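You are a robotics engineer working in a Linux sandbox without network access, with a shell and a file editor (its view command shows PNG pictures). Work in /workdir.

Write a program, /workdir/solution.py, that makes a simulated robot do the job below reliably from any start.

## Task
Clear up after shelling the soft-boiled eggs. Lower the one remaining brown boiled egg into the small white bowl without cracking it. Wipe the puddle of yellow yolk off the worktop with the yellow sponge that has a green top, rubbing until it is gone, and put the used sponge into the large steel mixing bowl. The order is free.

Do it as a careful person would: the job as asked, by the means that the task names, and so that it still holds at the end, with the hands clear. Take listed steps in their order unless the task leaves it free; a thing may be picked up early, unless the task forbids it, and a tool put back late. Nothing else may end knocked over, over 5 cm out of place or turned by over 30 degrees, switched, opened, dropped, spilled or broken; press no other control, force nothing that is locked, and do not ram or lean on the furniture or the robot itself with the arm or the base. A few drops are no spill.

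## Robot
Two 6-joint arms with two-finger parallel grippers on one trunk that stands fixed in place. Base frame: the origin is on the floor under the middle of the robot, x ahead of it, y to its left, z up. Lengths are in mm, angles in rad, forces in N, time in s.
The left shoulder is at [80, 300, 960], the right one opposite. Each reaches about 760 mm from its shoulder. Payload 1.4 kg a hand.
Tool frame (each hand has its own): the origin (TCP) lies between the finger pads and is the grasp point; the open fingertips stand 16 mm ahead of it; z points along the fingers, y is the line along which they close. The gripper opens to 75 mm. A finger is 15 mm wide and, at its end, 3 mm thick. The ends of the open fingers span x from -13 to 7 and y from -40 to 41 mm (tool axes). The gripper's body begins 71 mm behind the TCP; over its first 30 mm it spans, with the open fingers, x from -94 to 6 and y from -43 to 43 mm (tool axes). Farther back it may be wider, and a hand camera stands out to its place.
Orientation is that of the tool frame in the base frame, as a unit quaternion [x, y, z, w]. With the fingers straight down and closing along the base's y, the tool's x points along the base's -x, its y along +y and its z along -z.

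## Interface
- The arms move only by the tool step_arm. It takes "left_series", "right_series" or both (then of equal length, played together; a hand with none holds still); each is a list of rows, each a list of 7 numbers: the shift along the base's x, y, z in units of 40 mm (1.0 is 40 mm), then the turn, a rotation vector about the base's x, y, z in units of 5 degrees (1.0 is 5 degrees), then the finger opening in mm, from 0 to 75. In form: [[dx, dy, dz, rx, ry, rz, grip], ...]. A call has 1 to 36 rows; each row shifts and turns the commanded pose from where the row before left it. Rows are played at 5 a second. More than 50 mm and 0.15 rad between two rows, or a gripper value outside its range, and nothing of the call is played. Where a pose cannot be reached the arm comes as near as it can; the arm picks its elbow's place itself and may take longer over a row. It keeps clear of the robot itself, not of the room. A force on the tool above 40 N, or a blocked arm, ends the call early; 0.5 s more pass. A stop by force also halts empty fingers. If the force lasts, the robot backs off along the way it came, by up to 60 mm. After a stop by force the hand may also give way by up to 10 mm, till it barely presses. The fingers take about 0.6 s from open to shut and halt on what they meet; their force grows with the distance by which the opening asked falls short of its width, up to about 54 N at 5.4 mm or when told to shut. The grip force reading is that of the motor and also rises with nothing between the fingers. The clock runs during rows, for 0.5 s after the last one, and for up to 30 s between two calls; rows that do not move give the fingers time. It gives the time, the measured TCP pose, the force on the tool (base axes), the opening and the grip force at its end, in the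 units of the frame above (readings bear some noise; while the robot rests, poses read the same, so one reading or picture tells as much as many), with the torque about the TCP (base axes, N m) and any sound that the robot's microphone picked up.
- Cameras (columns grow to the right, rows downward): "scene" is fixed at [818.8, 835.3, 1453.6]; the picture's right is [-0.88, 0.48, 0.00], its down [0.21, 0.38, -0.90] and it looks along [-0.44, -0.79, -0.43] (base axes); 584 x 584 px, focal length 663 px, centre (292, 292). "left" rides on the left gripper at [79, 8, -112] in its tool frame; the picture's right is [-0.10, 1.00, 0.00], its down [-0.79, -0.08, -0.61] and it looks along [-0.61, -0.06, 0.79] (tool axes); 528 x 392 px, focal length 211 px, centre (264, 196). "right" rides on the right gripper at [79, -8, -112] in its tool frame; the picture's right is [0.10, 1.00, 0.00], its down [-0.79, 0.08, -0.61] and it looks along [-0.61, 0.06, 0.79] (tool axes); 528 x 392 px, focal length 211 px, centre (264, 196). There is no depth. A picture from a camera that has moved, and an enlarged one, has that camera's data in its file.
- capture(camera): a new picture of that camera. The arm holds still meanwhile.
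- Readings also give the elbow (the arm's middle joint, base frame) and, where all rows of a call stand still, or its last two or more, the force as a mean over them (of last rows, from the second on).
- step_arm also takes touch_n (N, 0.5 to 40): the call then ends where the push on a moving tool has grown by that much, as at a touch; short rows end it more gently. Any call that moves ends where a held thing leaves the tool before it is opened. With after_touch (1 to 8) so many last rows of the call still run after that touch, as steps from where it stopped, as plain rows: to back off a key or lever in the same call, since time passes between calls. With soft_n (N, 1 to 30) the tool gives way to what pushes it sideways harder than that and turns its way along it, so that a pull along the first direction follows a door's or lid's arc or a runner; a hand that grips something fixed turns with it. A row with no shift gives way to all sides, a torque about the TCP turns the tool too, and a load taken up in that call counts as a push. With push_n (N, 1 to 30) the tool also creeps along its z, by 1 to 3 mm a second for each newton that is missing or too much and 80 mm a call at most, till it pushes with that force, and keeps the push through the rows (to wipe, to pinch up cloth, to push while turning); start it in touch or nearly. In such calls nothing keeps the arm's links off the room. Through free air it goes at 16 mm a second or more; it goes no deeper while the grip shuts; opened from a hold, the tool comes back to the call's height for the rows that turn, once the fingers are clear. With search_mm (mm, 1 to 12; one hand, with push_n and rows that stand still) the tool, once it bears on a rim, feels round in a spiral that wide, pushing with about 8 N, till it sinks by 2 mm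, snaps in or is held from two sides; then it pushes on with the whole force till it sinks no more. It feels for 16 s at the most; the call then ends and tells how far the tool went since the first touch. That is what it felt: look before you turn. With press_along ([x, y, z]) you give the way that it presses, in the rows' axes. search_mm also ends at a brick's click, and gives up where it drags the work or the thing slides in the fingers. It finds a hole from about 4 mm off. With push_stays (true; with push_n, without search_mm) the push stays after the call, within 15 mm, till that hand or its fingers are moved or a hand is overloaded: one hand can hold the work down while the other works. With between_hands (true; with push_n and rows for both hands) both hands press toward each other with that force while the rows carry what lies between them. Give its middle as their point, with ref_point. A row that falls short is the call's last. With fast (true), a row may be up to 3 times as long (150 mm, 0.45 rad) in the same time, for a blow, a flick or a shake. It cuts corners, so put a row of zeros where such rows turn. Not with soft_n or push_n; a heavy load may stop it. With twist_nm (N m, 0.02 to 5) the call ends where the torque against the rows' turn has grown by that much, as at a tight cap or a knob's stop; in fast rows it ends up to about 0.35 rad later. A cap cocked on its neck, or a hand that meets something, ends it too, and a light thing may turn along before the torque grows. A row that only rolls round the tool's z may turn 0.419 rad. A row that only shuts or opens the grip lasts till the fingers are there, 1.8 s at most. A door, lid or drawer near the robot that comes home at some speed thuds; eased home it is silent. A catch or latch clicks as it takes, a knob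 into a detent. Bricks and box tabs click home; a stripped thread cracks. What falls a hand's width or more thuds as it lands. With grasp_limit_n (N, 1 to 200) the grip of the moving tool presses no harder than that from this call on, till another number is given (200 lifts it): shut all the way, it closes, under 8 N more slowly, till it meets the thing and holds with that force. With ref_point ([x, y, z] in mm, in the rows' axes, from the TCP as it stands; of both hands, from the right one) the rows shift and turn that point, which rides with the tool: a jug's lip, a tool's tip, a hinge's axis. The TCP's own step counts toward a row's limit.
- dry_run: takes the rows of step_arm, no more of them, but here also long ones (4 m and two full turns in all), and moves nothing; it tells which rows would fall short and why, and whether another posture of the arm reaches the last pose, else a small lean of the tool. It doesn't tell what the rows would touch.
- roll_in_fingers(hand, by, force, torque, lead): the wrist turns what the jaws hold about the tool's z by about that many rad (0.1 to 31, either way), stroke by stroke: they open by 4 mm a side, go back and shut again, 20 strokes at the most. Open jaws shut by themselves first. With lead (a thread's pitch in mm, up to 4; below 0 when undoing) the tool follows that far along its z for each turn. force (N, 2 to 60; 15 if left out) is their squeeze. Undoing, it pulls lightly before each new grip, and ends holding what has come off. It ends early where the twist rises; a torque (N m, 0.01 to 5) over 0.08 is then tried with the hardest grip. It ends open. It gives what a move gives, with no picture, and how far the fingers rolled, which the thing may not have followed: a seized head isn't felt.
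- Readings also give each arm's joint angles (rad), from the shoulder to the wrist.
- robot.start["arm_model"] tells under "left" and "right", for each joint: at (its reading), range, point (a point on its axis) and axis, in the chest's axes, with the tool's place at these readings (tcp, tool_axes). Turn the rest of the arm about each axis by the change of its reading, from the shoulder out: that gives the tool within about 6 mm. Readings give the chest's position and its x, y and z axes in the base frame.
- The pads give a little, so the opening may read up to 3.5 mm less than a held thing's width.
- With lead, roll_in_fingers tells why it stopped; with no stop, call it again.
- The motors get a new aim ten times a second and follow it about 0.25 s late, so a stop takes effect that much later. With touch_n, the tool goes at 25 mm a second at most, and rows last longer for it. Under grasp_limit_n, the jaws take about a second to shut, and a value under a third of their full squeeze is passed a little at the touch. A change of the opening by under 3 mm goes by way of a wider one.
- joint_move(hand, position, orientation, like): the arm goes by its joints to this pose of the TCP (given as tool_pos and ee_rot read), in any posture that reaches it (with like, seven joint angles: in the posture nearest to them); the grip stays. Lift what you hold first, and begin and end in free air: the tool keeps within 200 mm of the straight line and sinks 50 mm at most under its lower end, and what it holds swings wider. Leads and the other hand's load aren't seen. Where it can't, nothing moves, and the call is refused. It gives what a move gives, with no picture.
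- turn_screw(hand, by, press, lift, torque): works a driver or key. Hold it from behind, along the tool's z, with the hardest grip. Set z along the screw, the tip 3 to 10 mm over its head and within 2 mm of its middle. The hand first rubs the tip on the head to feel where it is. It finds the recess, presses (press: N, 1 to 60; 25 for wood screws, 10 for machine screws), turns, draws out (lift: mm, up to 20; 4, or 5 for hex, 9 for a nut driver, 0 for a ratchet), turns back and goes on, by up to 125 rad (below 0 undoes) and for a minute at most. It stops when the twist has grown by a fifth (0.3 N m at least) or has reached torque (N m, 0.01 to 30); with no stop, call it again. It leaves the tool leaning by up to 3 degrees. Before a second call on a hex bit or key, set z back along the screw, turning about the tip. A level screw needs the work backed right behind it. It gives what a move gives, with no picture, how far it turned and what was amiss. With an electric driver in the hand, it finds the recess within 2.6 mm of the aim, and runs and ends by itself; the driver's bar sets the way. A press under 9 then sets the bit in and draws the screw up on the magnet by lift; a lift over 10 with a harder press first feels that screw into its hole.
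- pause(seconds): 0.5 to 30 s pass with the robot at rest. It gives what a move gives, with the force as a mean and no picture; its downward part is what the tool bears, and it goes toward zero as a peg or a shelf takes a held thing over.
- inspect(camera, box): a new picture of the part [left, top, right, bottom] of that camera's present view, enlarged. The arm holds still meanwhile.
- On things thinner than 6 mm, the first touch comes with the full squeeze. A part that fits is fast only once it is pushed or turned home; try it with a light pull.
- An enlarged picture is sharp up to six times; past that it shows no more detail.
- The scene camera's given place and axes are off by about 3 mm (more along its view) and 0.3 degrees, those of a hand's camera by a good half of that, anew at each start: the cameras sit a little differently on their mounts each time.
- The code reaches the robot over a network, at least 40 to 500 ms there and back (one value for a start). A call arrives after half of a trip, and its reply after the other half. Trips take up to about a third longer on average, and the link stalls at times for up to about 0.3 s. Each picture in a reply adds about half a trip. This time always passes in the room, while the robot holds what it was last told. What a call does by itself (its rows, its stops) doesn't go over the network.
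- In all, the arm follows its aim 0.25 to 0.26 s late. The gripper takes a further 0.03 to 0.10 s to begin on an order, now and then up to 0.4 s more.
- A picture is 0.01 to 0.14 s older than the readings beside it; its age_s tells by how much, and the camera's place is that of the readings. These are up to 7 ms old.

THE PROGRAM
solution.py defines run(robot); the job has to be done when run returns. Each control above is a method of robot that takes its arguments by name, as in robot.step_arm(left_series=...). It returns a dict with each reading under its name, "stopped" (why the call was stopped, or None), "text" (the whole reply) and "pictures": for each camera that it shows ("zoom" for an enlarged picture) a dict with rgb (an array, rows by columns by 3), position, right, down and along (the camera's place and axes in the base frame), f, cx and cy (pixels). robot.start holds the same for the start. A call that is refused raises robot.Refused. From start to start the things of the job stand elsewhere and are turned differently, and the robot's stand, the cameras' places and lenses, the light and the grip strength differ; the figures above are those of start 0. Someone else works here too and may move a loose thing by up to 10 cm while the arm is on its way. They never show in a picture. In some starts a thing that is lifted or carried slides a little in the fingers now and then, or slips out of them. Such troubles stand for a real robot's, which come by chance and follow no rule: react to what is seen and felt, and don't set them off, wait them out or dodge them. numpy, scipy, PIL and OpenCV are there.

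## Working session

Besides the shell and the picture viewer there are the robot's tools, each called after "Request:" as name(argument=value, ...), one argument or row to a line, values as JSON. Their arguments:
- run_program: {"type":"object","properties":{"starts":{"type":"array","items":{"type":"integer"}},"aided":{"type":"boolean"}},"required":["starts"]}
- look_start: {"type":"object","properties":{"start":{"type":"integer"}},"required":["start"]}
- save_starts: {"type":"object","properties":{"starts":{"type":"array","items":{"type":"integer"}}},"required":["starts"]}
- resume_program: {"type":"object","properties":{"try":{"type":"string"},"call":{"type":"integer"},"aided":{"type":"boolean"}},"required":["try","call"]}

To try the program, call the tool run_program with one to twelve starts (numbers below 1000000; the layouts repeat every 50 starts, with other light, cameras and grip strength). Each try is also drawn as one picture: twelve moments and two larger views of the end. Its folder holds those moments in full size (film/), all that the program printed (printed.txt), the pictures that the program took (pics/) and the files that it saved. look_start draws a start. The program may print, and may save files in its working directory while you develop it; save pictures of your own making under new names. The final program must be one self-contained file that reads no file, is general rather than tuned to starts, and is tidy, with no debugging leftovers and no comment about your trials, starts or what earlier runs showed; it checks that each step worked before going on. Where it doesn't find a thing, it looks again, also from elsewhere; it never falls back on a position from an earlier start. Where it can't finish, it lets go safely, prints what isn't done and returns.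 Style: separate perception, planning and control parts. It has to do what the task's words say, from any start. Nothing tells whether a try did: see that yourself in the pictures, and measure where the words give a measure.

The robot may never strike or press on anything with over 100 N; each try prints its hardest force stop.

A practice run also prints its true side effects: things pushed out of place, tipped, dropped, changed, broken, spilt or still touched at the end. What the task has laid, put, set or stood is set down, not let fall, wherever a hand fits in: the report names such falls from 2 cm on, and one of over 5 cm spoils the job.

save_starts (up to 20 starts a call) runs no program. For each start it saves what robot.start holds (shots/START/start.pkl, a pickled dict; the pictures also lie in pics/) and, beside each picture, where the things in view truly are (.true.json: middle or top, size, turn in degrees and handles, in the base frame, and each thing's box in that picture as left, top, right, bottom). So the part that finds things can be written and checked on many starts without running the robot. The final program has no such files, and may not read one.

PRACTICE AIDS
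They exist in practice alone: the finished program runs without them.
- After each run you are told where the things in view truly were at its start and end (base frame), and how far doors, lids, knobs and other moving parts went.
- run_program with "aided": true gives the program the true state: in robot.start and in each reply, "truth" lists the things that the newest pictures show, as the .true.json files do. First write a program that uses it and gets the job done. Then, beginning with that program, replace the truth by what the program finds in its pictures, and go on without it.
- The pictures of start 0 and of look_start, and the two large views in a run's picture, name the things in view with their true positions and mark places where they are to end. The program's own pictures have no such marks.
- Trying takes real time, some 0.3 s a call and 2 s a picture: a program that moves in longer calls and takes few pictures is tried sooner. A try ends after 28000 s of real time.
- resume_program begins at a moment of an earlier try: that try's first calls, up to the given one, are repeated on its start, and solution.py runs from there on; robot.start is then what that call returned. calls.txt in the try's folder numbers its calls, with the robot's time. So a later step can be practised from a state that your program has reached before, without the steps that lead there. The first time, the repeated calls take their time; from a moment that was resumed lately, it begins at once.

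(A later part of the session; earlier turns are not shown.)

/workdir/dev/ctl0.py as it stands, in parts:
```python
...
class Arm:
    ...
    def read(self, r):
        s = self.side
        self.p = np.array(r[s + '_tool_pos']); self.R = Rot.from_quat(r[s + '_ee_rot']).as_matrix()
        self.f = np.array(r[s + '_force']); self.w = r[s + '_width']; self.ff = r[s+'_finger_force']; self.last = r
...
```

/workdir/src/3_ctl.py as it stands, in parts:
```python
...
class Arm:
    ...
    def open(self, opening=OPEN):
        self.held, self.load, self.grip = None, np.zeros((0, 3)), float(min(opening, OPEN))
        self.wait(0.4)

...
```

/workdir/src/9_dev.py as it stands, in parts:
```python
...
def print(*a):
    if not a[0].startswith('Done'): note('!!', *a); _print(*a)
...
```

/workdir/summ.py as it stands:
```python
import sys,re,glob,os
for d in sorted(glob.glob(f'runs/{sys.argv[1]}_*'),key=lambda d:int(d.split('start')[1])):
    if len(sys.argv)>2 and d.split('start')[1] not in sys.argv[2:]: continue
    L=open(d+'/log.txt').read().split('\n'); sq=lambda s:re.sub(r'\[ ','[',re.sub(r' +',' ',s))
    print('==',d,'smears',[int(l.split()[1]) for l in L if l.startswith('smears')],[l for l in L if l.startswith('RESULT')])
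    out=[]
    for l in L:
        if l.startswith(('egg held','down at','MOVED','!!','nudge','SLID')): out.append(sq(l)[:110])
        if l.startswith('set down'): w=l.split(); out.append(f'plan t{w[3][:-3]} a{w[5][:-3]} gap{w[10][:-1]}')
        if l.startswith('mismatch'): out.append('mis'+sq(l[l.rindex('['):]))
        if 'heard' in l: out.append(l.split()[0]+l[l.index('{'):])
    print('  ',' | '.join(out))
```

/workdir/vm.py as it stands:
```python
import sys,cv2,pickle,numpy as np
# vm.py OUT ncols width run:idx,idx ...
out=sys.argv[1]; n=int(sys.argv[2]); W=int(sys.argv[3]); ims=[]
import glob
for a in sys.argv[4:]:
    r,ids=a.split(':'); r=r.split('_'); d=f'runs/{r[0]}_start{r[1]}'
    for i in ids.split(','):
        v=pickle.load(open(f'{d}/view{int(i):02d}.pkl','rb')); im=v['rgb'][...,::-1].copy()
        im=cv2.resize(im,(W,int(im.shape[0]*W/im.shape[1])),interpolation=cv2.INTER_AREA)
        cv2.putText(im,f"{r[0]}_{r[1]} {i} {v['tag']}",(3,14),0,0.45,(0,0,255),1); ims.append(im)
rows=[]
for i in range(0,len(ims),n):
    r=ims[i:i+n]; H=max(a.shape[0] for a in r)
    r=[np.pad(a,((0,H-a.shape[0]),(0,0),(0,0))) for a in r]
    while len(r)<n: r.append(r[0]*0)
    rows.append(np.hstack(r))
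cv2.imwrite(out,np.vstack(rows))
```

Request:
run_program(
  starts=[6,9,10,11,12,13,14,15,16,17],
  aided=true,
)

```text
start 6: the program ran to its end; ended at 350 s after 196 calls; force stops 0; side effects: none; picture: runs/014_start6/film.png
truly, at the start (base frame, mm): boiled egg middle [610.0, 137.0, 920.0], turned -70.0 degrees; cereal bowl middle [686.0, 297.0, 934.0], turned 177.0 degrees; sponge middle [726.0, -78.0, 916.0]; steel mixing bowl middle [636.0, -348.0, 950.0], turned -11.0 degrees; back right burner knob middle [819.0, -167.0, 916.0], turned to 0.0 degrees (shut 0.0, open 150.0)
truly, at the end (base frame, mm): boiled egg middle [698.0, 304.0, 928.0], turned -105.0 degrees; cereal bowl middle [682.0, 296.0, 934.0], turned 176.0 degrees; sponge middle [639.0, -350.0, 925.0]; steel mixing bowl middle [636.0, -348.0, 950.0], turned -12.0 degrees
truly, parts that move: back right burner knob turns from 0 (shut) to 150 (open) degrees: 0 at the start, 0 to 0 on the way, 0 at the end; back left burner knob turns from 0 (shut) to 150 (open) degrees: 0 at the start, 0 to 0 on the way, 0 at the end; front left burner knob turns from 0 (shut) to 150 (open) degrees: 0 at the start, 0 to 0 on the way, 0 at the end; middle burner knob turns from 0 (shut) to 150 (open) degrees: 0 at the start, 0 to 0 on the way, 0 at the end; front right burner knob turns from 0 (shut) to 150 (open) degrees: 0 at the start, 0 to 0 on the way, 0 at the end; top wide unit pan drawer slides from 0 (shut) to 660 (open) mm: 0 at the start, 0 to 0 on the way, 0 at the end; second narrow unit drawer slides from 0 (shut) to 660 (open) mm: 0 at the start, 0 to 0 on the way, 0 at the end
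RESULT True True True

start 9: the program ran to its end; ended at 433 s after 228 calls; force stops 0; side effects: none; picture: runs/014_start9/film.png
truly, at the start (base frame, mm): boiled egg middle [560.0, 87.0, 920.0], turned -70.0 degrees; cereal bowl middle [533.0, 336.0, 934.0], turned 155.0 degrees; sponge middle [659.0, -180.0, 916.0]; steel mixing bowl middle [575.0, -443.0, 950.0], turned -126.0 degrees; back right burner knob middle [769.0, -217.0, 916.0], turned to 0.0 degrees (shut 0.0, open 150.0); front right burner knob middle [769.0, -151.0, 916.0], turned to 0.0 degrees (shut 0.0, open 150.0); top wide unit pan drawer middle [786.0, -185.0, 775.0], slid to 0.0 (shut 0.0, open 660.0); middle burner knob middle [769.0, -85.0, 916.0], turned to 0.0 degrees (shut 0.0, open 150.0)
truly, at the end (base frame, mm): boiled egg middle [547.0, 337.0, 928.0], turned -7.0 degrees; cereal bowl middle [533.0, 336.0, 934.0], turned 155.0 degrees; sponge middle [572.0, -444.0, 924.0]; steel mixing bowl middle [575.0, -443.0, 950.0], turned -126.0 degrees
truly, parts that move: back right burner knob turns from 0 (shut) to 150 (open) degrees: 0 at the start, 0 to 0 on the way, 0 at the end; front right burner knob turns from 0 (shut) to 150 (open) degrees: 0 at the start, 0 to 0 on the way, 0 at the end; top wide unit pan drawer slides from 0 (shut) to 660 (open) mm: 0 at the start, 0 to 0 on the way, 0 at the end; middle burner knob turns from 0 (shut) to 150 (open) degrees: 0 at the start, 0 to 0 on the way, 0 at the end; back left burner knob turns from 0 (shut) to 150 (open) degrees: 0 at the start, 0 to 0 on the way, 0 at the end; front left burner knob turns from 0 (shut) to 150 (open) degrees: 0 at the start, 0 to 0 on the way, 0 at the end;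 top narrow unit drawer slides from 0 (shut) to 660 (open) mm: 0 at the start, 0 to 0 on the way, 0 at the end; second narrow unit drawer slides from 0 (shut) to 660 (open) mm: 0 at the start, 0 to 0 on the way, 0 at the end
RESULT True True True

start 10: the program ran to its end; ended at 261 s after 161 calls; force stops 0; side effects: none; picture: runs/014_start10/film.png
truly, at the start (base frame, mm): boiled egg middle [560.0, 187.0, 920.0], turned -70.0 degrees; cereal bowl middle [530.0, 389.0, 934.0], turned 84.0 degrees; sponge middle [635.0, -62.0, 916.0]; steel mixing bowl middle [601.0, -369.0, 950.0], turned -85.0 degrees; back right burner knob middle [769.0, -117.0, 916.0], turned to 0.0 degrees (shut 0.0, open 150.0); front right burner knob middle [769.0, -51.0, 916.0], turned to 0.0 degrees (shut 0.0, open 150.0)
truly, at the end (base frame, mm): boiled egg middle [537.0, 393.0, 928.0], turned -15.0 degrees; cereal bowl middle [530.0, 389.0, 934.0], turned 84.0 degrees; sponge middle [594.0, -370.0, 926.0]; steel mixing bowl middle [601.0, -369.0, 950.0], turned -85.0 degrees
truly, parts that move: back right burner knob turns from 0 (shut) to 150 (open) degrees: 0 at the start, 0 to 0 on the way, 0 at the end; front right burner knob turns from 0 (shut) to 150 (open) degrees: 0 at the start, 0 to 0 on the way, 0 at the end; back left burner knob turns from 0 (shut) to 150 (open) degrees: 0 at the start, 0 to 0 on the way, 0 at the end; front left burner knob turns from 0 (shut) to 150 (open) degrees: 0 at the start, 0 to 0 on the way, 0 at the end; middle burner knob turns from 0 (shut) to 150 (open) degrees: 0 at the start, 0 to 0 on the way, 0 at the end; top wide unit pan drawer slides from 0 (shut) to 660 (open) mm: 0 at the start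, 0 to 0 on the way, 0 at the end; second narrow unit drawer slides from 0 (shut) to 660 (open) mm: 0 at the start, 0 to 0 on the way, 0 at the end
RESULT True True True

start 11: the program ran to its end; ended at 256 s after 145 calls; force stops 0; side effects: none; picture: runs/014_start11/film.png
truly, at the start (base frame, mm): boiled egg middle [560.0, 87.0, 920.0], turned -70.0 degrees; cereal bowl middle [540.0, 269.0, 934.0], turned -101.0 degrees; sponge middle [659.0, -182.0, 916.0]; steel mixing bowl middle [598.0, -468.0, 950.0], turned -18.0 degrees; back right burner knob middle [769.0, -217.0, 916.0], turned to 0.0 degrees (shut 0.0, open 150.0); front right burner knob middle [769.0, -151.0, 916.0], turned to 0.0 degrees (shut 0.0, open 150.0); top wide unit pan drawer middle [786.0, -185.0, 775.0], slid to 0.0 (shut 0.0, open 660.0); middle burner knob middle [769.0, -85.0, 916.0], turned to 0.0 degrees (shut 0.0, open 150.0)
truly, at the end (base frame, mm): boiled egg middle [551.0, 271.0, 928.0], turned -31.0 degrees; cereal bowl middle [540.0, 269.0, 934.0], turned -101.0 degrees; sponge middle [597.0, -468.0, 925.0]; steel mixing bowl middle [598.0, -468.0, 950.0], turned -18.0 degrees
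truly, parts that move: back right burner knob turns from 0 (shut) to 150 (open) degrees: 0 at the start, 0 to 0 on the way, 0 at the end; front right burner knob turns from 0 (shut) to 150 (open) degrees: 0 at the start, 0 to 0 on the way, 0 at the end; top wide unit pan drawer slides from 0 (shut) to 660 (open) mm: 0 at the start, 0 to 0 on the way, 0 at the end; middle burner knob turns from 0 (shut) to 150 (open) degrees: 0 at the start, 0 to 0 on the way, 0 at the end; back left burner knob turns from 0 (shut) to 150 (open) degrees: 0 at the start, 0 to 0 on the way, 0 at the end; front left burner knob turns from 0 (shut) to 150 (open) degrees: 0 at the start, 0 to 0 on the way, 0 at the end; second narrow unit drawer slides from 0 (shut) to 660 (open) mm: 0 at the start, 0 to 0 on the way, 0 at the end
RESULT True True True

start 12: the program ran to its end; ended at 210 s after 131 calls; force stops 0; side effects: none; picture: runs/014_start12/film.png
truly, at the start (base frame, mm): boiled egg middle [560.0, 87.0, 920.0], turned -70.0 degrees; cereal bowl middle [527.0, 278.0, 934.0], turned -41.0 degrees; sponge middle [545.0, -203.0, 916.0]; steel mixing bowl middle [562.0, -421.0, 950.0], turned 107.0 degrees; back right burner knob middle [769.0, -217.0, 916.0], turned to 0.0 degrees (shut 0.0, open 150.0); front right burner knob middle [769.0, -151.0, 916.0], turned to 0.0 degrees (shut 0.0, open 150.0); top wide unit pan drawer middle [786.0, -185.0, 775.0], slid to 0.0 (shut 0.0, open 660.0); middle burner knob middle [769.0, -85.0, 916.0], turned to 0.0 degrees (shut 0.0, open 150.0)
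truly, at the end (base frame, mm): boiled egg middle [528.0, 276.0, 928.0], turned -29.0 degrees; cereal bowl middle [527.0, 278.0, 934.0], turned -41.0 degrees; sponge middle [559.0, -418.0, 925.0]; steel mixing bowl middle [562.0, -421.0, 950.0], turned 107.0 degrees
truly, parts that move: back right burner knob turns from 0 (shut) to 150 (open) degrees: 0 at the start, 0 to 0 on the way, 0 at the end; front right burner knob turns from 0 (shut) to 150 (open) degrees: 0 at the start, 0 to 0 on the way, 0 at the end; top wide unit pan drawer slides from 0 (shut) to 660 (open) mm: 0 at the start, 0 to 0 on the way, 0 at the end; middle burner knob turns from 0 (shut) to 150 (open) degrees: 0 at the start, 0 to 0 on the way, 0 at the end; back left burner knob turns from 0 (shut) to 150 (open) degrees: 0 at the start, 0 to 0 on the way, 0 at the end; front left burner knob turns from 0 (shut) to 150 (open) degrees: 0 at the start, 0 to 0 on the way, 0 at the end; top narrow unit drawer slides from 0 (shut) to 660 (open) mm: 0 at the start, 0 to 0 on the way, 0 at the end; second narrow unit drawer slides from 0 (shut) to 660 (open) mm: 0 at the start, 0 to 0 on the way, 0 at the end
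RESULT True True True

start 13: the program ran to its end; ended at 408 s after 313 calls; force stops 0; side effects: mixing bowl was pushed out of place; picture: runs/014_start13/film.png
truly, at the start (base frame, mm): boiled egg middle [460.0, 237.0, 920.0], turned -70.0 degrees; cereal bowl middle [469.0, 421.0, 934.0], turned -165.0 degrees; sponge middle [581.0, 11.0, 916.0]; steel mixing bowl middle [486.0, -224.0, 950.0], turned -8.0 degrees; back left burner knob middle [669.0, 197.0, 916.0], turned to 0.0 degrees (shut 0.0, open 150.0); front left burner knob middle [669.0, 131.0, 916.0], turned to 0.0 degrees (shut 0.0, open 150.0); middle burner knob middle [669.0, 65.0, 916.0], turned to 0.0 degrees (shut 0.0, open 150.0)
truly, at the end (base frame, mm): boiled egg middle [479.0, 427.0, 928.0], turned 2.0 degrees; cereal bowl middle [469.0, 421.0, 934.0], turned -165.0 degrees; sponge middle [602.0, -15.0, 933.0]; steel mixing bowl middle [481.0, -279.0, 950.0], turned -30.0 degrees; back left burner knob middle [669.0, 197.0, 916.0], turned to 0.0 degrees (shut 0.0, open 150.0)
truly, parts that move: back left burner knob turns from 0 (shut) to 150 (open) degrees: 0 at the start, 0 to 0 on the way, 0 at the end; front left burner knob turns from 0 (shut) to 150 (open) degrees: 0 at the start, 0 to 0 on the way, 0 at the end; middle burner knob turns from 0 (shut) to 150 (open) degrees: 0 at the start, 0 to 0 on the way, 0 at the end; front right burner knob turns from 0 (shut) to 150 (open) degrees: 0 at the start, 0 to 0 on the way, -0 at the end; back right burner knob turns from 0 (shut) to 150 (open) degrees: 0 at the start, 0 to 0 on the way, 0 at the end; top wide unit pan drawer slides from 0 (shut) to 660 (open) mm: 0 at the start, 0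 to 0 on the way, 0 at the end
Setback: stopped in row 5 (right hand): the held thing left the tool; the commanded pose is now the measured one
Setback: stopped in row 8 (right hand): the held thing left the tool; the commanded pose is now the measured one
Setback: stopped in row 4 (right hand): the held thing left the tool; the commanded pose is now the measured one
Setback: stopped in row 5 (right hand): the held thing left the tool; the commanded pose is now the measured one
Setback: stopped in row 5 (right hand): the held thing left the tool; the commanded pose is now the measured one
Setback: stopped in row 4 (right hand): the held thing left the tool; the commanded pose is now the measured one
Setback: stopped in row 5 (right hand): the held thing left the tool; the commanded pose is now the measured one
Setback: stopped in row 5 (right hand): the held thing left the tool; the commanded pose is now the measured one
NOT done: wiping up the yolk
NOT done: putting the sponge into the steel bowl
RESULT True False False

start 14: the program ran to its end; ended at 273 s after 167 calls; force stops 0; side effects: none; picture: runs/014_start14/film.png
truly, at the start (base frame, mm): boiled egg middle [560.0, 287.0, 920.0], turned -70.0 degrees; cereal bowl middle [519.0, 472.0, 934.0], turned -85.0 degrees; sponge middle [611.0, -38.0, 916.0]; steel mixing bowl middle [555.0, -267.0, 950.0], turned 100.0 degrees; back left burner knob middle [769.0, 247.0, 916.0], turned to 0.0 degrees (shut 0.0, open 150.0); front left burner knob middle [769.0, 181.0, 916.0], turned to 0.0 degrees (shut 0.0, open 150.0); middle burner knob middle [769.0, 115.0, 916.0], turned to 0.0 degrees (shut 0.0, open 150.0); front right burner knob middle [769.0, 49.0, 916.0], turned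 to 0.0 degrees (shut 0.0, open 150.0)
truly, at the end (base frame, mm): boiled egg middle [528.0, 476.0, 928.0], turned -4.0 degrees; cereal bowl middle [519.0, 472.0, 934.0], turned -85.0 degrees; sponge middle [552.0, -269.0, 924.0]; steel mixing bowl middle [555.0, -267.0, 950.0], turned 100.0 degrees
truly, parts that move: back left burner knob turns from 0 (shut) to 150 (open) degrees: 0 at the start, 0 to 0 on the way, 0 at the end; front left burner knob turns from 0 (shut) to 150 (open) degrees: 0 at the start, 0 to 0 on the way, 0 at the end; middle burner knob turns from 0 (shut) to 150 (open) degrees: 0 at the start, 0 to 0 on the way, 0 at the end; front right burner knob turns from 0 (shut) to 150 (open) degrees: 0 at the start, 0 to 0 on the way, 0 at the end; back right burner knob turns from 0 (shut) to 150 (open) degrees: 0 at the start, 0 to 0 on the way, 0 at the end; top narrow unit drawer slides from 0 (shut) to 660 (open) mm: 0 at the start, 0 to 0 on the way, 0 at the end; top wide unit pan drawer slides from 0 (shut) to 660 (open) mm: 0 at the start, 0 to 0 on the way, 0 at the end; second narrow unit drawer slides from 0 (shut) to 660 (open) mm: 0 at the start, 0 to 0 on the way, 0 at the end
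Setback: the sponge now lies awkwardly
Setback: the sponge now lies awkwardly
Setback: the sponge now lies awkwardly
RESULT True True True

start 15: the program ran to its end; ended at 194 s after 118 calls; force stops 0; side effects: none; picture: runs/014_start15/film.png
truly, at the start (base frame, mm): boiled egg middle [460.0, 137.0, 920.0], turned -70.0 degrees; cereal bowl middle [477.0, 296.0, 934.0], turned -65.0 degrees; sponge middle [389.0, -155.0, 916.0]; steel mixing bowl middle [518.0, -365.0, 950.0], turned -95.0 degrees; back right burner knob middle [669.0, -167.0, 916.0], turned to 0.0 degrees (shut 0.0, open 150.0); back left burner knob middle [669.0, 97.0, 916.0], turned to 0.0 degrees (shut 0.0, open 150.0); front right burner knob middle [669.0, -101.0, 916.0], turned to 0.0 degrees (shut 0.0, open 150.0); top wide unit pan drawer middle [686.0, -135.0, 775.0], slid to 0.0 (shut 0.0, open 660.0); front left burner knob middle [669.0, 31.0, 916.0], turned to 0.0 degrees (shut 0.0, open 150.0); top narrow unit drawer middle [690.0, 425.0, 778.0], slid to 0.0 (shut 0.0, open 660.0); middle burner knob middle [669.0, -35.0, 916.0], turned to 0.0 degrees (shut 0.0, open 150.0)
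truly, at the end (base frame, mm): boiled egg middle [487.0, 300.0, 928.0], turned -7.0 degrees; cereal bowl middle [477.0, 296.0, 934.0], turned -66.0 degrees; sponge middle [514.0, -366.0, 924.0]; steel mixing bowl middle [518.0, -365.0, 950.0], turned -95.0 degrees
truly, parts that move: back right burner knob turns from 0 (shut) to 150 (open) degrees: 0 at the start, 0 to 0 on the way, 0 at the end; back left burner knob turns from 0 (shut) to 150 (open) degrees: 0 at the start, 0 to 0 on the way, 0 at the end; front right burner knob turns from 0 (shut) to 150 (open) degrees: 0 at the start, 0 to 0 on the way, 0 at the end; top wide unit pan drawer slides from 0 (shut) to 660 (open) mm: 0 at the start, 0 to 0 on the way, 0 at the end; front left burner knob turns from 0 (shut) to 150 (open) degrees: 0 at the start, 0 to 0 on the way, 0 at the end; top narrow unit drawer slides from 0 (shut) to 660 (open) mm: 0 at the start, 0 to 0 on the way, 0 at the end; middle burner knob turns from 0 (shut) to 150 (open) degrees: 0 at the start, 0 to 0 on the way, 0 at the end; second narrow unit drawer slides from 0 (shut) to 660 (open) mm: 0 at the start, 0 to 0 on the way, 0 at the end
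RESULT True True True

start 16: the program ran to its end; ended at 169 s after 107 calls; force stops 0; side effects: none; picture: runs/014_start16/film.png
truly, at the start (base frame, mm): boiled egg middle [610.0, 137.0, 920.0], turned -70.0 degrees; cereal bowl middle [660.0, 403.0, 934.0], turned -28.0 degrees; sponge middle [582.0, -127.0, 916.0]; steel mixing bowl middle [614.0, -401.0, 950.0], turned 107.0 degrees; back right burner knob middle [819.0, -167.0, 916.0], turned to 0.0 degrees (shut 0.0, open 150.0)
truly, at the end (base frame, mm): boiled egg middle [676.0, 407.0, 928.0], turned -4.0 degrees; cereal bowl middle [660.0, 403.0, 934.0], turned -29.0 degrees; sponge middle [606.0, -399.0, 926.0]; steel mixing bowl middle [614.0, -401.0, 950.0], turned 107.0 degrees
truly, parts that move: back right burner knob turns from 0 (shut) to 150 (open) degrees: 0 at the start, 0 to 0 on the way, 0 at the end; back left burner knob turns from 0 (shut) to 150 (open) degrees: 0 at the start, 0 to 0 on the way, 0 at the end; front left burner knob turns from 0 (shut) to 150 (open) degrees: 0 at the start, 0 to 0 on the way, 0 at the end; middle burner knob turns from 0 (shut) to 150 (open) degrees: 0 at the start, 0 to 0 on the way, 0 at the end; front right burner knob turns from 0 (shut) to 150 (open) degrees: 0 at the start, 0 to 0 on the way, 0 at the end; top narrow unit drawer slides from 0 (shut) to 660 (open) mm: 0 at the start, 0 to 0 on the way, 0 at the end; top wide unit pan drawer slides from 0 (shut) to 660 (open) mm: 0 at the start, 0 to 0 on the way, 0 at the end; second narrow unit drawer slides from 0 (shut) to 660 (open) mm: 0 at the start, 0 to 0 on the way, 0 at the end
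RESULT True True True

start 17: the program ran to its end; ended at 212 s after 124 calls; force stops 0; side effects: none; picture: runs/014_start17/film.png
truly, at the start (base frame, mm): boiled egg middle [560.0, 187.0, 920.0], turned -70.0 degrees; cereal bowl middle [596.0, 424.0, 934.0], turned 154.0 degrees; sponge middle [588.0, -93.0, 916.0]; steel mixing bowl middle [602.0, -381.0, 950.0], turned 3.0 degrees; back left burner knob middle [769.0, 147.0, 916.0], turned to 0.0 degrees (shut 0.0, open 150.0); back right burner knob middle [769.0, -117.0, 916.0], turned to 0.0 degrees (shut 0.0, open 150.0); front left burner knob middle [769.0, 81.0, 916.0], turned to 0.0 degrees (shut 0.0, open 150.0); top narrow unit drawer middle [790.0, 475.0, 778.0], slid to 0.0 (shut 0.0, open 660.0); front right burner knob middle [769.0, -51.0, 916.0], turned to 0.0 degrees (shut 0.0, open 150.0)
truly, at the end (base frame, mm): boiled egg middle [608.0, 429.0, 928.0], turned 6.0 degrees; cereal bowl middle [596.0, 424.0, 934.0], turned 154.0 degrees; sponge middle [599.0, -384.0, 924.0]; steel mixing bowl middle [602.0, -381.0, 950.0], turned 3.0 degrees
truly, parts that move: back left burner knob turns from 0 (shut) to 150 (open) degrees: 0 at the start, 0 to 0 on the way, 0 at the end; back right burner knob turns from 0 (shut) to 150 (open) degrees: 0 at the start, 0 to 0 on the way, 0 at the end; front left burner knob turns from 0 (shut) to 150 (open) degrees: 0 at the start, 0 to 0 on the way, 0 at the end; top narrow unit drawer slides from 0 (shut) to 660 (open) mm: 0 at the start, 0 to 0 on the way, 0 at the end; front right burner knob turns from 0 (shut) to 150 (open) degrees: 0 at the start, 0 to 0 on the way, 0 at the end; middle burner knob turns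 from 0 (shut) to 150 (open) degrees: 0 at the start, 0 to 0 on the way, 0 at the end; top wide unit pan drawer slides from 0 (shut) to 660 (open) mm: 0 at the start, 0 to 0 on the way, 0 at the end
RESULT True True True
```

```bash
cd /workdir; python3 summ.py 014 | sed 's/Setback: stopped in row . (right hand): the held thing left the tool; the commanded pose is now the measur[a-z]*/LEFT/g' | cut -c1-700; grep -n -m1 -B32 'Setback' runs/014_start13/log.txt | grep -v 'misfit\|view' | cut -c1-170
```

```text
== runs/014_start6 smears [3836, 51, 42, 20, 22, 20, 26, 0] ['RESULT True True True']
   egg held [-2.6 0.3 9.9] | plan t50 a0 gap3.6 | plan t50 a0 gap3.6 | MOVED cereal bowl [686.0, 297.0, 934.0] [684.0, 296.0, 936.0] | down at [7.9 0.8 1.2] | MOVED cereal bowl [683.0, 296.0, 936.0] [682.0, 296.0, 934.0] | nudge 7.60 (55, 80) -15.00 [-127.8 -40. 0. ] 0.00 | mis[-13.9 4.9 0. ] | plan t42 a-12 gap13.2 | down at [3.9 1.1 -8. ]
== runs/014_start9 smears [2645, 870, 59, 90, 41, 38, 23, 27, 22, 0] ['RESULT True True True']
   egg held [0.8 -0.2 5.7] | plan t30 a0 gap16.5 | down at [8.1 -0.5 0.7] | nudge 3.33 (44, 0) -15.00 [-28.3 0. 0. ] 45.00 | mis[-9.1 4.6 0. ] | plan t34 a-12 gap16.3 | down at [1.4 -0.9 -10.8]
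== runs/014_start10 smears [4062, 233, 6, 7, 0] ['RESULT True True True']
   egg held [-1. 0.7 8.8] | plan t28 a0 gap17.8 | down at [4.7 0.8 -0.6] | nudge 3.57 (52, 0) 30.00 [-0. 0. 0.] -60.00 | mis[-12.4 -11.7 0. ] | plan t36 a-16 gap17.8 | down at [2.3 -0.1 -9.7]
== runs/014_start11 smears [2699, 562, 21, 39, 0] ['RESULT True True True']
   egg held [-0.1 1.3 8.8] | plan t30 a0 gap16.9 | down at [5.4 -0.4 1. ] | nudge 3.75 (44, 0) -15.00 [-27.7 0. 0. ] 45.00 | mis[-9.7 4.1 0. ] | plan t38 a-12 gap14.9 | down at [3.9 -1. -11.1]
== runs/014_start12 smears [3679, 20, 21, 0] ['RESULT True True True']
   egg held [-6.3 -0.3 5.9] | plan t16 a0 gap21.0 | down at [-1.5 0.3 -2.1] | mis[3.5 -8.1 0. ] | plan t34 a-12 gap15.1 | down at [2. -0.6 -9.2]
== runs/014_start13 smears [] ['RESULT True False False']
   egg held [-1. 1.1 6.9] | plan t28 a0 gap17.5 | down at [4.9 2.4 0.7] | MOVED steel mixing bowl [486.0, -225.0, 951.0] [483.0, -214.0, 960.0] | MOVED steel mixing bowl [483.0, -214.0, 960.0] [480.0, -183.0, 969.0] | MOVED steel mixing bowl [480.0, -183.0, 969.0] [480.0, -185.0, 968.0] | MOVED steel mixing bowl [480.0, -185.0, 968.0] [481.0, -202.0, 965.0] | MOVED steel mixing bowl [481.0, -202.0, 965.0] [482.0, -204.0, 950.0] | !! LEFT | MOVED steel mixing bowl [482.0, -204.0, 950.0] [481.0, -203.0, 951.0] | MOVED steel mixing bowl [481.0, -203.0, 951.0] [477.0, -195.0, 966.0] | MOVED steel mixing bowl [477.0, -195.0, 966.0] [477.0, -191.0, 967.0] | MOVED steel mixing bowl [477.0, -191.0, 
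== runs/014_start14 smears [2688, 860, 20, 0] ['RESULT True True True']
   egg held [-1. 0.1 7.5] | plan t28 a0 gap17.2 | down at [5.1 1.5 0.5] | nudge 6.62 (52, 0) -45.00 [-0. 40. 0.] 60.00 | !! Setback: the sponge now lies awkwardly | !! Setback: the sponge now lies awkwardly | !! Setback: the sponge now lies awkwardly | mis[1.5 -13.9 0. ] | plan t34 a-4 gap16.5 | down at [-0.4 -0.5 -18.7]
== runs/014_start15 smears [2697, 46, 23, 0] ['RESULT True True True']
   egg held [-0.8 2.7 9.1] | plan t28 a0 gap18.8 | down at [5.9 0.4 0.1] | mis[-5.1 -1.8 0. ] | plan t22 a-4 gap17.3 | down at [-0.3 -0.2 -8.2]
== runs/014_start16 smears [3846, 44, 0] ['RESULT True True True']
   egg held [-4.6 -0.2 8.3] | plan t42 a12 gap9.0 | down at [5.9 0.4 -0.5] | mis[7.7 -3.5 0. ] | plan t38 a-16 gap13.5 | down at [5.2 -0.2 -5.9]
== runs/014_start17 smears [2591, 45, 23, 0] ['RESULT True True True']
   egg held [-6.4 0. 9.1] | plan t32 a4 gap12.8 | plan t32 a4 gap12.8 | down at [6. 1.6 1.2] | mis[-8.6 13.5 0. ] | plan t36 a-12 gap15.3 | down at [2.9 0.5 -5.2]
69-steel bowl 0.45 0.11
71-  see sponge locate [579.6   2.2 914.7] 47 err [-1.4 -8.8 -1.3] 2
72-47 r travel<look_round 13 [ 374.1    3.2 1095.4] h44 t30 lag [-3  0 -2] F7 w75.1 0.1 | [581  11 916] y45 933.0 tool [ -43 -138  233] 
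75-yolk [449.3  79.9 900. ] [450.3  88.3 900. ]
76-50 r travel<sight_sponge 6 [ 531.8  -26.9 1033.4] h30 t40 lag [ 0  1 -5] F8 w75.1 0.0 | [581  11 916] y45 933.0 tool [ 29   9 129] 
79-  see sponge sight [586.4  19.4 918.7] 45 err [5.4 8.4 2.7] 0
80-sponge grasp cost 2.12
81-52 r travel<hover 6 [ 552.1  -13.2 1006.4] h45 t52 lag [-1 -2  1] F9 w75.1 0.0 | [581  11 916] y45 933.0 tool [48 -3 86] 
84-  see sponge stage 0 [584.6  19.1 921.8] 44 err [3.6 8.1 5.8] -1
85-MOVED steel mixing bowl [486.0, -225.0, 951.0] [483.0, -214.0, 960.0]
86-53 r reach<hover 3 [565.7   2.2 985.1] h44 t53 lag [  0  -3 -13] F3 w75.1 0.0 | [581  11 916] y45 933.0 tool [45 -5 55] 
89-  see sponge stage 1 [583.5  18.7 921.1] 45 err [2.5 7.7 5.1] 0
90-MOVED steel mixing bowl [483.0, -214.0, 960.0] [480.0, -183.0, 969.0]
91-55 r reach<pick_up 7 [579.4  13.5 935.1] h44 t53 lag [  2   0 -13] F4 w75.1 0.1 | [581  11 916] y45 933.0 tool [16 -3 11] 
93-MOVED steel mixing bowl [480.0, -183.0, 969.0] [480.0, -185.0, 968.0]
94-56 r shift<close 1 [579.6  13.6 937.6] h44 t53 lag [ 1  0 -9] F3 w75.1 0.1 | [581  11 916] y45 933.0 tool [18 -3 12] 
95-60 r wait<close<pick_up 2 [581.2  15.2 940.9] h45 t53 lag [ -1  -2 -12] F3 w34.0 5.8 | [583  11 918] y46 936.0 tool [19 -4 12] 
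96-61 r wait<close<pick_up 2 [581.2  15.3 940.7] h45 t53 lag [ -1  -2 -12] F2 w34.0 5.7 | [583  11 918] y46 936.0 tool [19 -4 12] 
97-MOVED steel mixing bowl [480.0, -185.0, 968.0] [481.0, -202.0, 965.0]
98-63 r pick_up<attempt 5 [568.1  -1.4 959. ] h45 t52 lag [-7 -4 12] F10 w30.0 5.9 | [572  -1 929] y50 951.0 tool [22 -2 21] 
99-MOVED steel mixing bowl [481.0, -202.0, 965.0] [482.0, -204.0, 950.0]
100-64 r travel<stand_by 14 [ 551.3  -12.8 1021.1] h44 t52 lag [-104  -52  -32] F2 w21.1 0.0 | [580  13 918] y42 936.0 tool [57  0 94] {'stopped in row 5 (right hand)': '
101:!! Setback: stopped in row 5 (right hand): the held thing left the tool; the commanded pose is now the measured one
```

View /workdir/runs/014_start13/film.png

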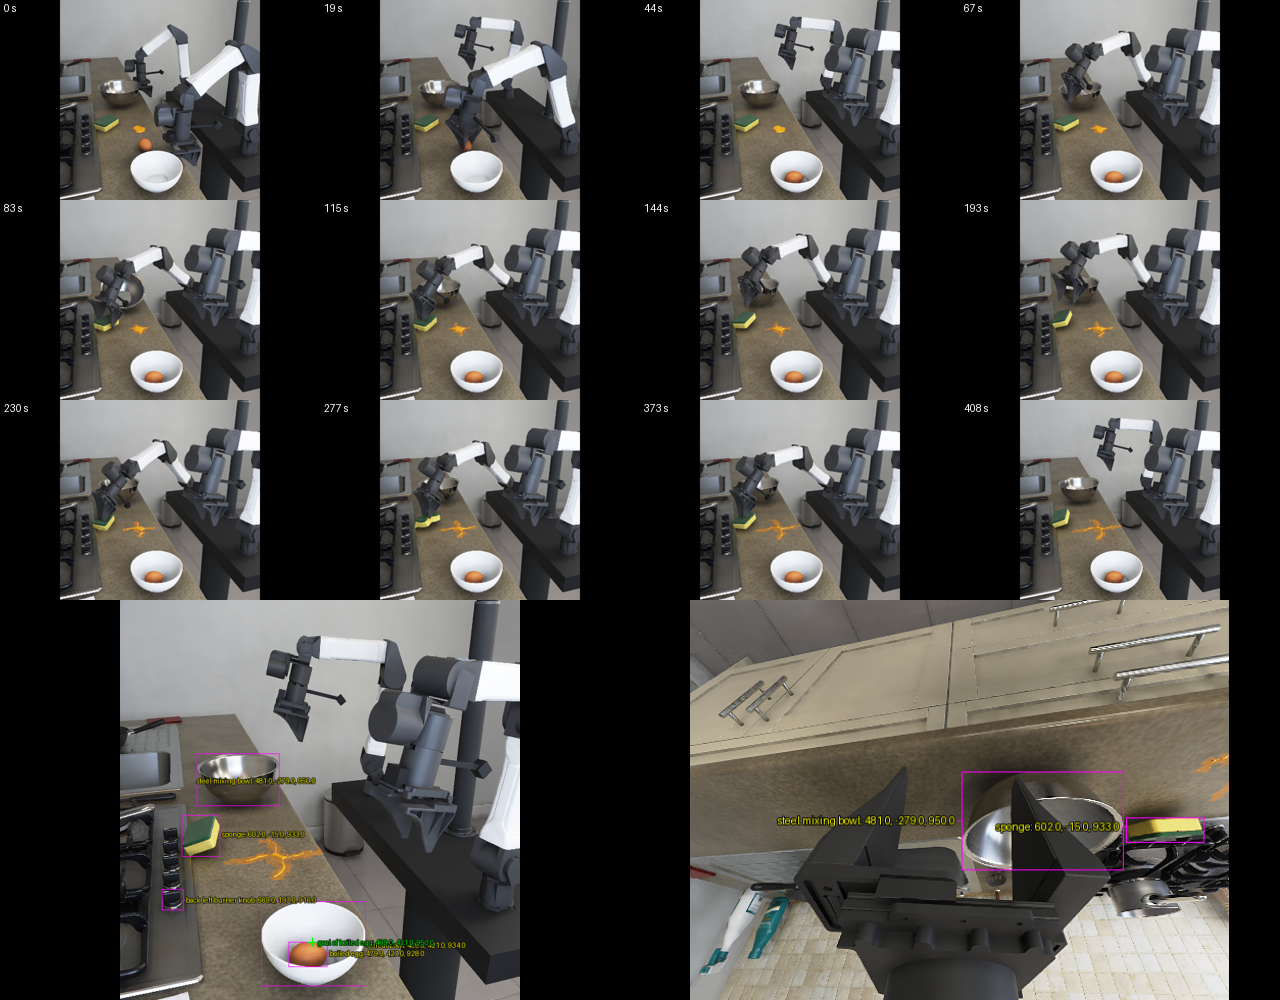

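```bash
cd /workdir && cat > grips.py <<'E'
import glob,re,sys,numpy as np
for d in sorted(sum((glob.glob(f'runs/{a}*/log.txt') for a in sys.argv[1:]),[])):
    A=open(d).read().split('\n')
    P=lambda l,k=0:np.array(re.findall(r'\[([^\]]*)\]',l)[k].split(),float); W=lambda l:re.search(r' w([\d.]+ [\d.]+)',l).group(1)
    for i,l in enumerate(A):
        if ' r shift<close' in l and 'pick_up' in A[i+1]:
            z=[P(x)[2] for x in A[:i] if 'see sponge stage' in x][-1]
            j=i
            while 'close' in A[j+1]: j+=1
            k=j+1; ws=[]; sm=[]
            while k<len(A) and not A[k].startswith(('!!','down at')):
                if re.match(r'\d+ r ',A[k]): ws.append(float(W(A[k]).split()[0]))
                if A[k].startswith('smears'): sm.append(int(A[k].split()[1]))
                k+=1
            print(d[5:16].replace('start',''),re.search(r' t\d+',l).group(0),'h',round(P(l)[2]-z,1),round(P(A[j])[2]-z,1),'w',W(A[j]),'min',min(ws or [0]),'end',ws[-1:] ,sm,A[k][:9] if k<len(A) else '')
E
python3 grips.py 012 013 014; grep -n -B9 -A1 'awkwardly' runs/014_start14/log.txt | grep -v 'misfit\|view' | cut -c1-150 | head -24; grep -A12 '^set down' runs/014_start17/log.txt | head -12 | cut -c1-150
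```

```text
012_0/  t34 h 13.9 16.5 w 44.7 5.3 min 41.6 end [42.1] [2765, 1577, 1322, 1845, 2394, 2219, 2002, 1651] 
012_3/  t28 h 15.4 18.1 w 41.2 5.3 min 38.4 end [38.4] [2602, 1269, 1031, 1116, 1647, 1437, 804, 598] 
012_4/  t30 h 18.6 19.7 w 39.7 6.0 min 36.5 end [36.5] [2837, 1739, 873, 630, 485, 248, 23, 0] 
013_2/  t53 h 20.0 24.6 w 35.6 5.2 min 31.9 end [31.9] [6625, 275, 64, 39, 22, 22, 0] down at [
013_5/  t38 h 16.7 22.8 w 32.4 5.9 min 29.3 end [29.5] [2700, 0] down at [
013_6/  t48 h 13.0 17.5 w 41.7 5.9 min 38.1 end [38.4] [3963, 232, 21, 0] down at [
013_7/  t42 h 13.7 17.5 w 38.2 5.7 min 38.0 end [38.2] [2632, 98, 22, 0] down at [
013_8/  t48 h 16.4 20.4 w 37.0 5.4 min 33.9 end [34.2] [3463, 83, 41, 25, 21, 27, 0] down at [
013_9/  t38 h 15.5 16.2 w 40.0 5.8 min 37.0 end [37.0] [2636, 54, 0] !! Trying
014_10  t47 h 22.2 23.8 w 35.0 6.2 min 32.0 end [32.0] [4062, 233, 6, 7, 0] down at [
014_11  t40 h 14.0 16.7 w 41.0 5.8 min 41.0 end [41.2] [2699, 562, 21, 39, 0] down at [
014_12  t46 h 13.3 14.0 w 42.6 5.0 min 39.5 end [39.6] [3679, 20, 21, 0] down at [
014_13  t53 h 16.5 19.6 w 34.0 5.7 min 21.1 end [21.1] [] !! Setbac
014_13  t42 h 5.4 4.2 w 50.2 5.7 min 32.1 end [32.1] [] !! Setbac
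014_13  t53 h 19.9 20.2 w 30.8 5.4 min 15.1 end [15.1] [] !! Setbac
014_13  t50 h 10.2 7.4 w 48.1 5.8 min 31.6 end [31.6] [] !! Setbac
014_13  t44 h 15.6 16.1 w 35.9 5.5 min 19.2 end [19.2] [] !! Setbac
014_13  t52 h 10.6 11.4 w 41.0 6.0 min 27.0 end [27.0] [] !! Setbac
014_13  t52 h 14.7 14.3 w 40.8 6.0 min 24.6 end [24.6] [] !! Setbac
014_14  t52 h 13.3 11.5 w 48.3 5.7 min 45.2 end [45.4] [2688, 860, 20, 0] down at [
014_15  t28 h 14.1 13.2 w 45.4 6.0 min 42.2 end [42.6] [2697, 46, 23, 0] down at [
014_16  t49 h 13.7 16.4 w 40.2 5.7 min 37.4 end [37.4] [3846, 44, 0] down at [
014_17  t42 h 13.9 17.0 w 41.3 5.8 min 39.0 end [39.4] [2591, 45, 23, 0] down at [
014_6/  t46 h 15.3 19.1 w 40.3 5.1 min 37.2 end [37.5] [3836, 51, 42, 20, 22, 20, 26, 0] down at [
014_9/  t39 h 13.0 14.6 w 44.6 5.1 min 41.6 end [41.9] [2645, 870, 59, 90, 41, 38, 23, 27, 22, 0] down at [
98-  see sponge stage 0 [628.8  12.6 924.2] -3 err [4.8 6.6 8.2] 0
99-80 r reach<hover 4 [587.   15.7 980. ] h-3 t53 lag [  1   0 -11] F2 w74.6 0.0 | [624   6 916] y-3 932.0 tool [28 -8 69] 
102-  see sponge stage 1 [629.8  11.1 925.4] -2 err [5.8 5.1 9.4] 1
103-82 r reach<hover 1 [590.7  13.7 971.1] h-2 t53 lag [ 0 -1 -7] F12 w74.6 0.0 | [624   6 916] y-3 932.0 tool [23 -7 60] 
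106-  see sponge stage 1 [674.4  11.7 912.7] 89 err [50.4  5.7 -3.3] -88
107:!! Setback: the sponge now lies awkwardly
108-83 r wait<open<recover 2 [589.9  13.  966.9] h-2 t52 lag [ 1  0 -3] F3 w74.6 0.1 | [624   6 916] y-3 932.0 tool [19 -6 58] 
--
121-  see sponge stage 0 [628.8  12.2 923.8] -3 err [4.8 6.2 7.8] -1
122-92 r reach<hover 4 [587.6  17.3 978. ] h-3 t53 lag [ 0 -1 -9] F7 w74.6 0.1 | [624   6 916] y-3 932.0 tool [ 27 -10  67] 
125-  see sponge stage 1 [629.6  10.7 925.6] 178 err [5.6 4.7 9.6] 1
126-93 r reach<hover 1 [587.9  12.1 954.8] h-2 t51 lag [ 2 -1 11] F13 w74.6 0.0 | [624   6 916] y-3 932.0 tool [ 8 -4 53] 
129-  see sponge stage 1 [675.9  13.1 917.1] 90 err [51.9  7.1  1.1] -88
130:!! Setback: the sponge now lies awkwardly
131-95 r wait<open<recover 2 [587.9  12.1 954.5] h-2 t51 lag [ 2 -1 11] F7 w74.6 0.1 | [624   6 916] y-3 932.0 tool [ 7 -4 52] 
--
144-  see sponge stage 0 [628.4  12.2 924.1] -3 err [4.4 6.2 8.1] 0
145-104 r reach<hover 4 [587.7  16.1 978.3] h-3 t53 lag [  1  -1 -10] F2 w74.6 0.0 | [624   6 916] y-3 932.0 tool [27 -9 67] 
148-  see sponge stage 1 [629.5  11.1 925.4] -2 err [5.5 5.1 9.4] 1
149-105 r reach<hover 1 [590.5  12.3 963.6] h-2 t52 lag [ 0 -1  1] F7 w74.6 0.0 | [624   6 916] y-3 932.0 tool [17 -5 56] 
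152-  see sponge stage 1 [674.8  12.9 913.5] 89 err [50.8  6.9 -2.5] -89
153:!! Setback: the sponge now lies awkwardly
154-106 r wait<open<recover 2 [590.5  12.2 963.9] h-2 t52 lag [0 0 1] F1 w74.6 0.0 | [624   6 916] y-3 932.0 tool [17 -5 56] 
set down 0.00 32.00 ahead 4.00 middle 920.39 919.92 gap 12.84 cost 1.41
32 l reach<go_over_bowl 2 [571.6 418.8 994.1] h13 t29 lag [ 3  1 14] F10 w42.5 11.5 | [ 591  426 1017] y15  tool [-29   3 -10] 
  view 6 go_over_bowl offsets [ 0.1 -3.1 -2.   1.4]
white bowl 0.18 0.15
  see white bowl over None
bowl look 15.00 60.00 41.00 hidden 0.08 steep 0.53 2.04
34 l travel<sight_bowl 2 [ 585.6  421.7 1023.3] h13 t41 lag [-1  0  0] F5 w42.5 11.8 | [584 424 998] y14  tool [17  2 18] 
  view 7 sight_bowl offsets [-0.2 -3.  -2.   1.1]
white bowl 0.26 0.17
  see white bowl hand None
white bowl 0.49 0.12
white bowl 0.49 0.12
```

```bash
cd /workdir && grep -B7 'Setback' runs/014_start13/log.txt | grep '^[0-9]* r' | cut -c1-150 | sed -n 4,22p; grep -n 'view' runs/014_start14/log.txt | awk -F: '$1>98 && $1<130' | cut -c1-30; python3 vm.py m.png 4 350 014_17:5,6,7,8 014_14:12,13,17 014_13:13
```

```text
63 r pick_up<attempt 5 [568.1  -1.4 959. ] h45 t52 lag [-7 -4 12] F10 w30.0 5.9 | [572  -1 929] y50 951.0 tool [22 -2 21] 
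64 r travel<stand_by 14 [ 551.3  -12.8 1021.1] h44 t52 lag [-104  -52  -32] F2 w21.1 0.0 | [580  13 918] y42 936.0 tool [57  0 94] {'stopped in row 5 
83 r shift<close 1 [579.6  16.9 927.6] h42 t42 lag [ 1  0 12] F13 w74.8 0.1 | [581  13 919] y42 937.0 tool [ 7 -4  5] 
85 r wait<close<pick_up 2 [578.9  16.5 926.3] h42 t42 lag [ 2  0 13] F4 w50.2 5.3 | [581  15 919] y40 937.0 tool [ 4 -3  6] 
86 r wait<close<pick_up 2 [579.   16.4 926.4] h42 t42 lag [ 2  0 13] F4 w50.2 5.7 | [581  15 919] y40 937.0 tool [ 5 -2  6] 
88 r pick_up<attempt 5 [568.4   4.7 950. ] h42 t42 lag [-5 -4 33] F19 w47.2 6.1 | [572   4 937] y43 957.0 tool [ 7 -3 11] 
91 r travel<stand_by 11 [ 525.6  -22.8 1028.7] h43 t41 lag [-78 -42 -54] F12 w32.1 0.1 | [588   1 928] y55 949.0 tool [ 20 -25 116] {'stopped in row 8
129 r shift<close 1 [582.7  11.4 943.8] h44 t53 lag [ 0  0 -8] F8 w75.1 0.1 | [582   9 919] y44 936.0 tool [21 -1 13] 
133 r wait<close<pick_up 2 [583.9  14.  944. ] h45 t53 lag [-1 -3 -8] F2 w30.8 6.0 | [584  10 918] y48 938.0 tool [22 -3 13] 
134 r wait<close<pick_up 2 [583.9  13.9 944.1] h45 t53 lag [-1 -3 -8] F2 w30.8 5.4 | [584  10 918] y48 938.0 tool [22 -3 14] 
136 r pick_up<attempt 5 [571.   -2.  963.9] h44 t52 lag [-8 -6 14] F11 w27.0 5.0 | [574  -1 930] y52 953.0 tool [25 -1 23] 
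138 r travel<stand_by 12 [ 567.6   -5.4 1003. ] h44 t51 lag [-117  -57  -11] F5 w15.1 0.1 | [588   1 927] y55 947.0 tool [47 -9 62] {'stopped in row 4
177 r shift<close 1 [583.2  10.5 934.6] h46 t52 lag [ 0  1 -3] F8 w75.1 0.0 | [583  11 919] y44 937.0 tool [12  1 10] 
180 r wait<close<pick_up 2 [583.6  12.  934.4] h46 t52 lag [ 0 -1 -2] F4 w43.5 5.6 | [585  11 918] y46 937.0 tool [13 -2 10] 
181 r wait<close<pick_up 2 [583.6  12.  934.4] h46 t52 lag [ 0 -1 -2] F3 w43.5 5.3 | [585  11 918] y46 937.0 tool [13 -2 10] 
183 r pick_up<attempt 5 [570.3  -2.9 953.3] h46 t51 lag [-6 -5 21] F9 w38.9 5.8 | [573  -1 930] y48 952.0 tool [16 -1 17] 
185 r travel<stand_by 14 [ 568.1   -8.4 1030.5] h46 t52 lag [-119  -55  -48] F3 w26.7 0.0 | [597 -11 932] y71 957.0 tool [ 67 -22  75] {'stopped in ro
244 r reach<pick_up 5 [579.4  12.6 938.9] h48 t50 lag [ 5  4 11] F8 w75.1 0.1 | [583   6 919] y49 937.0 tool [17 -7 11] 
245 r shift<close 1 [580.2  12.5 933.8] h48 t50 lag [ 2  2 10] F8 w75.1 0.1 | [583   6 919] y49 937.0 tool [13 -7  7] 
100:  view 12 hover offsets [ 
104:  view 13 hover offsets [ 
114:  view 14 sight_sponge off
119:  view 15 hover offsets [-
123:  view 16 hover offsets [-
127:  view 17 hover offsets [-
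```

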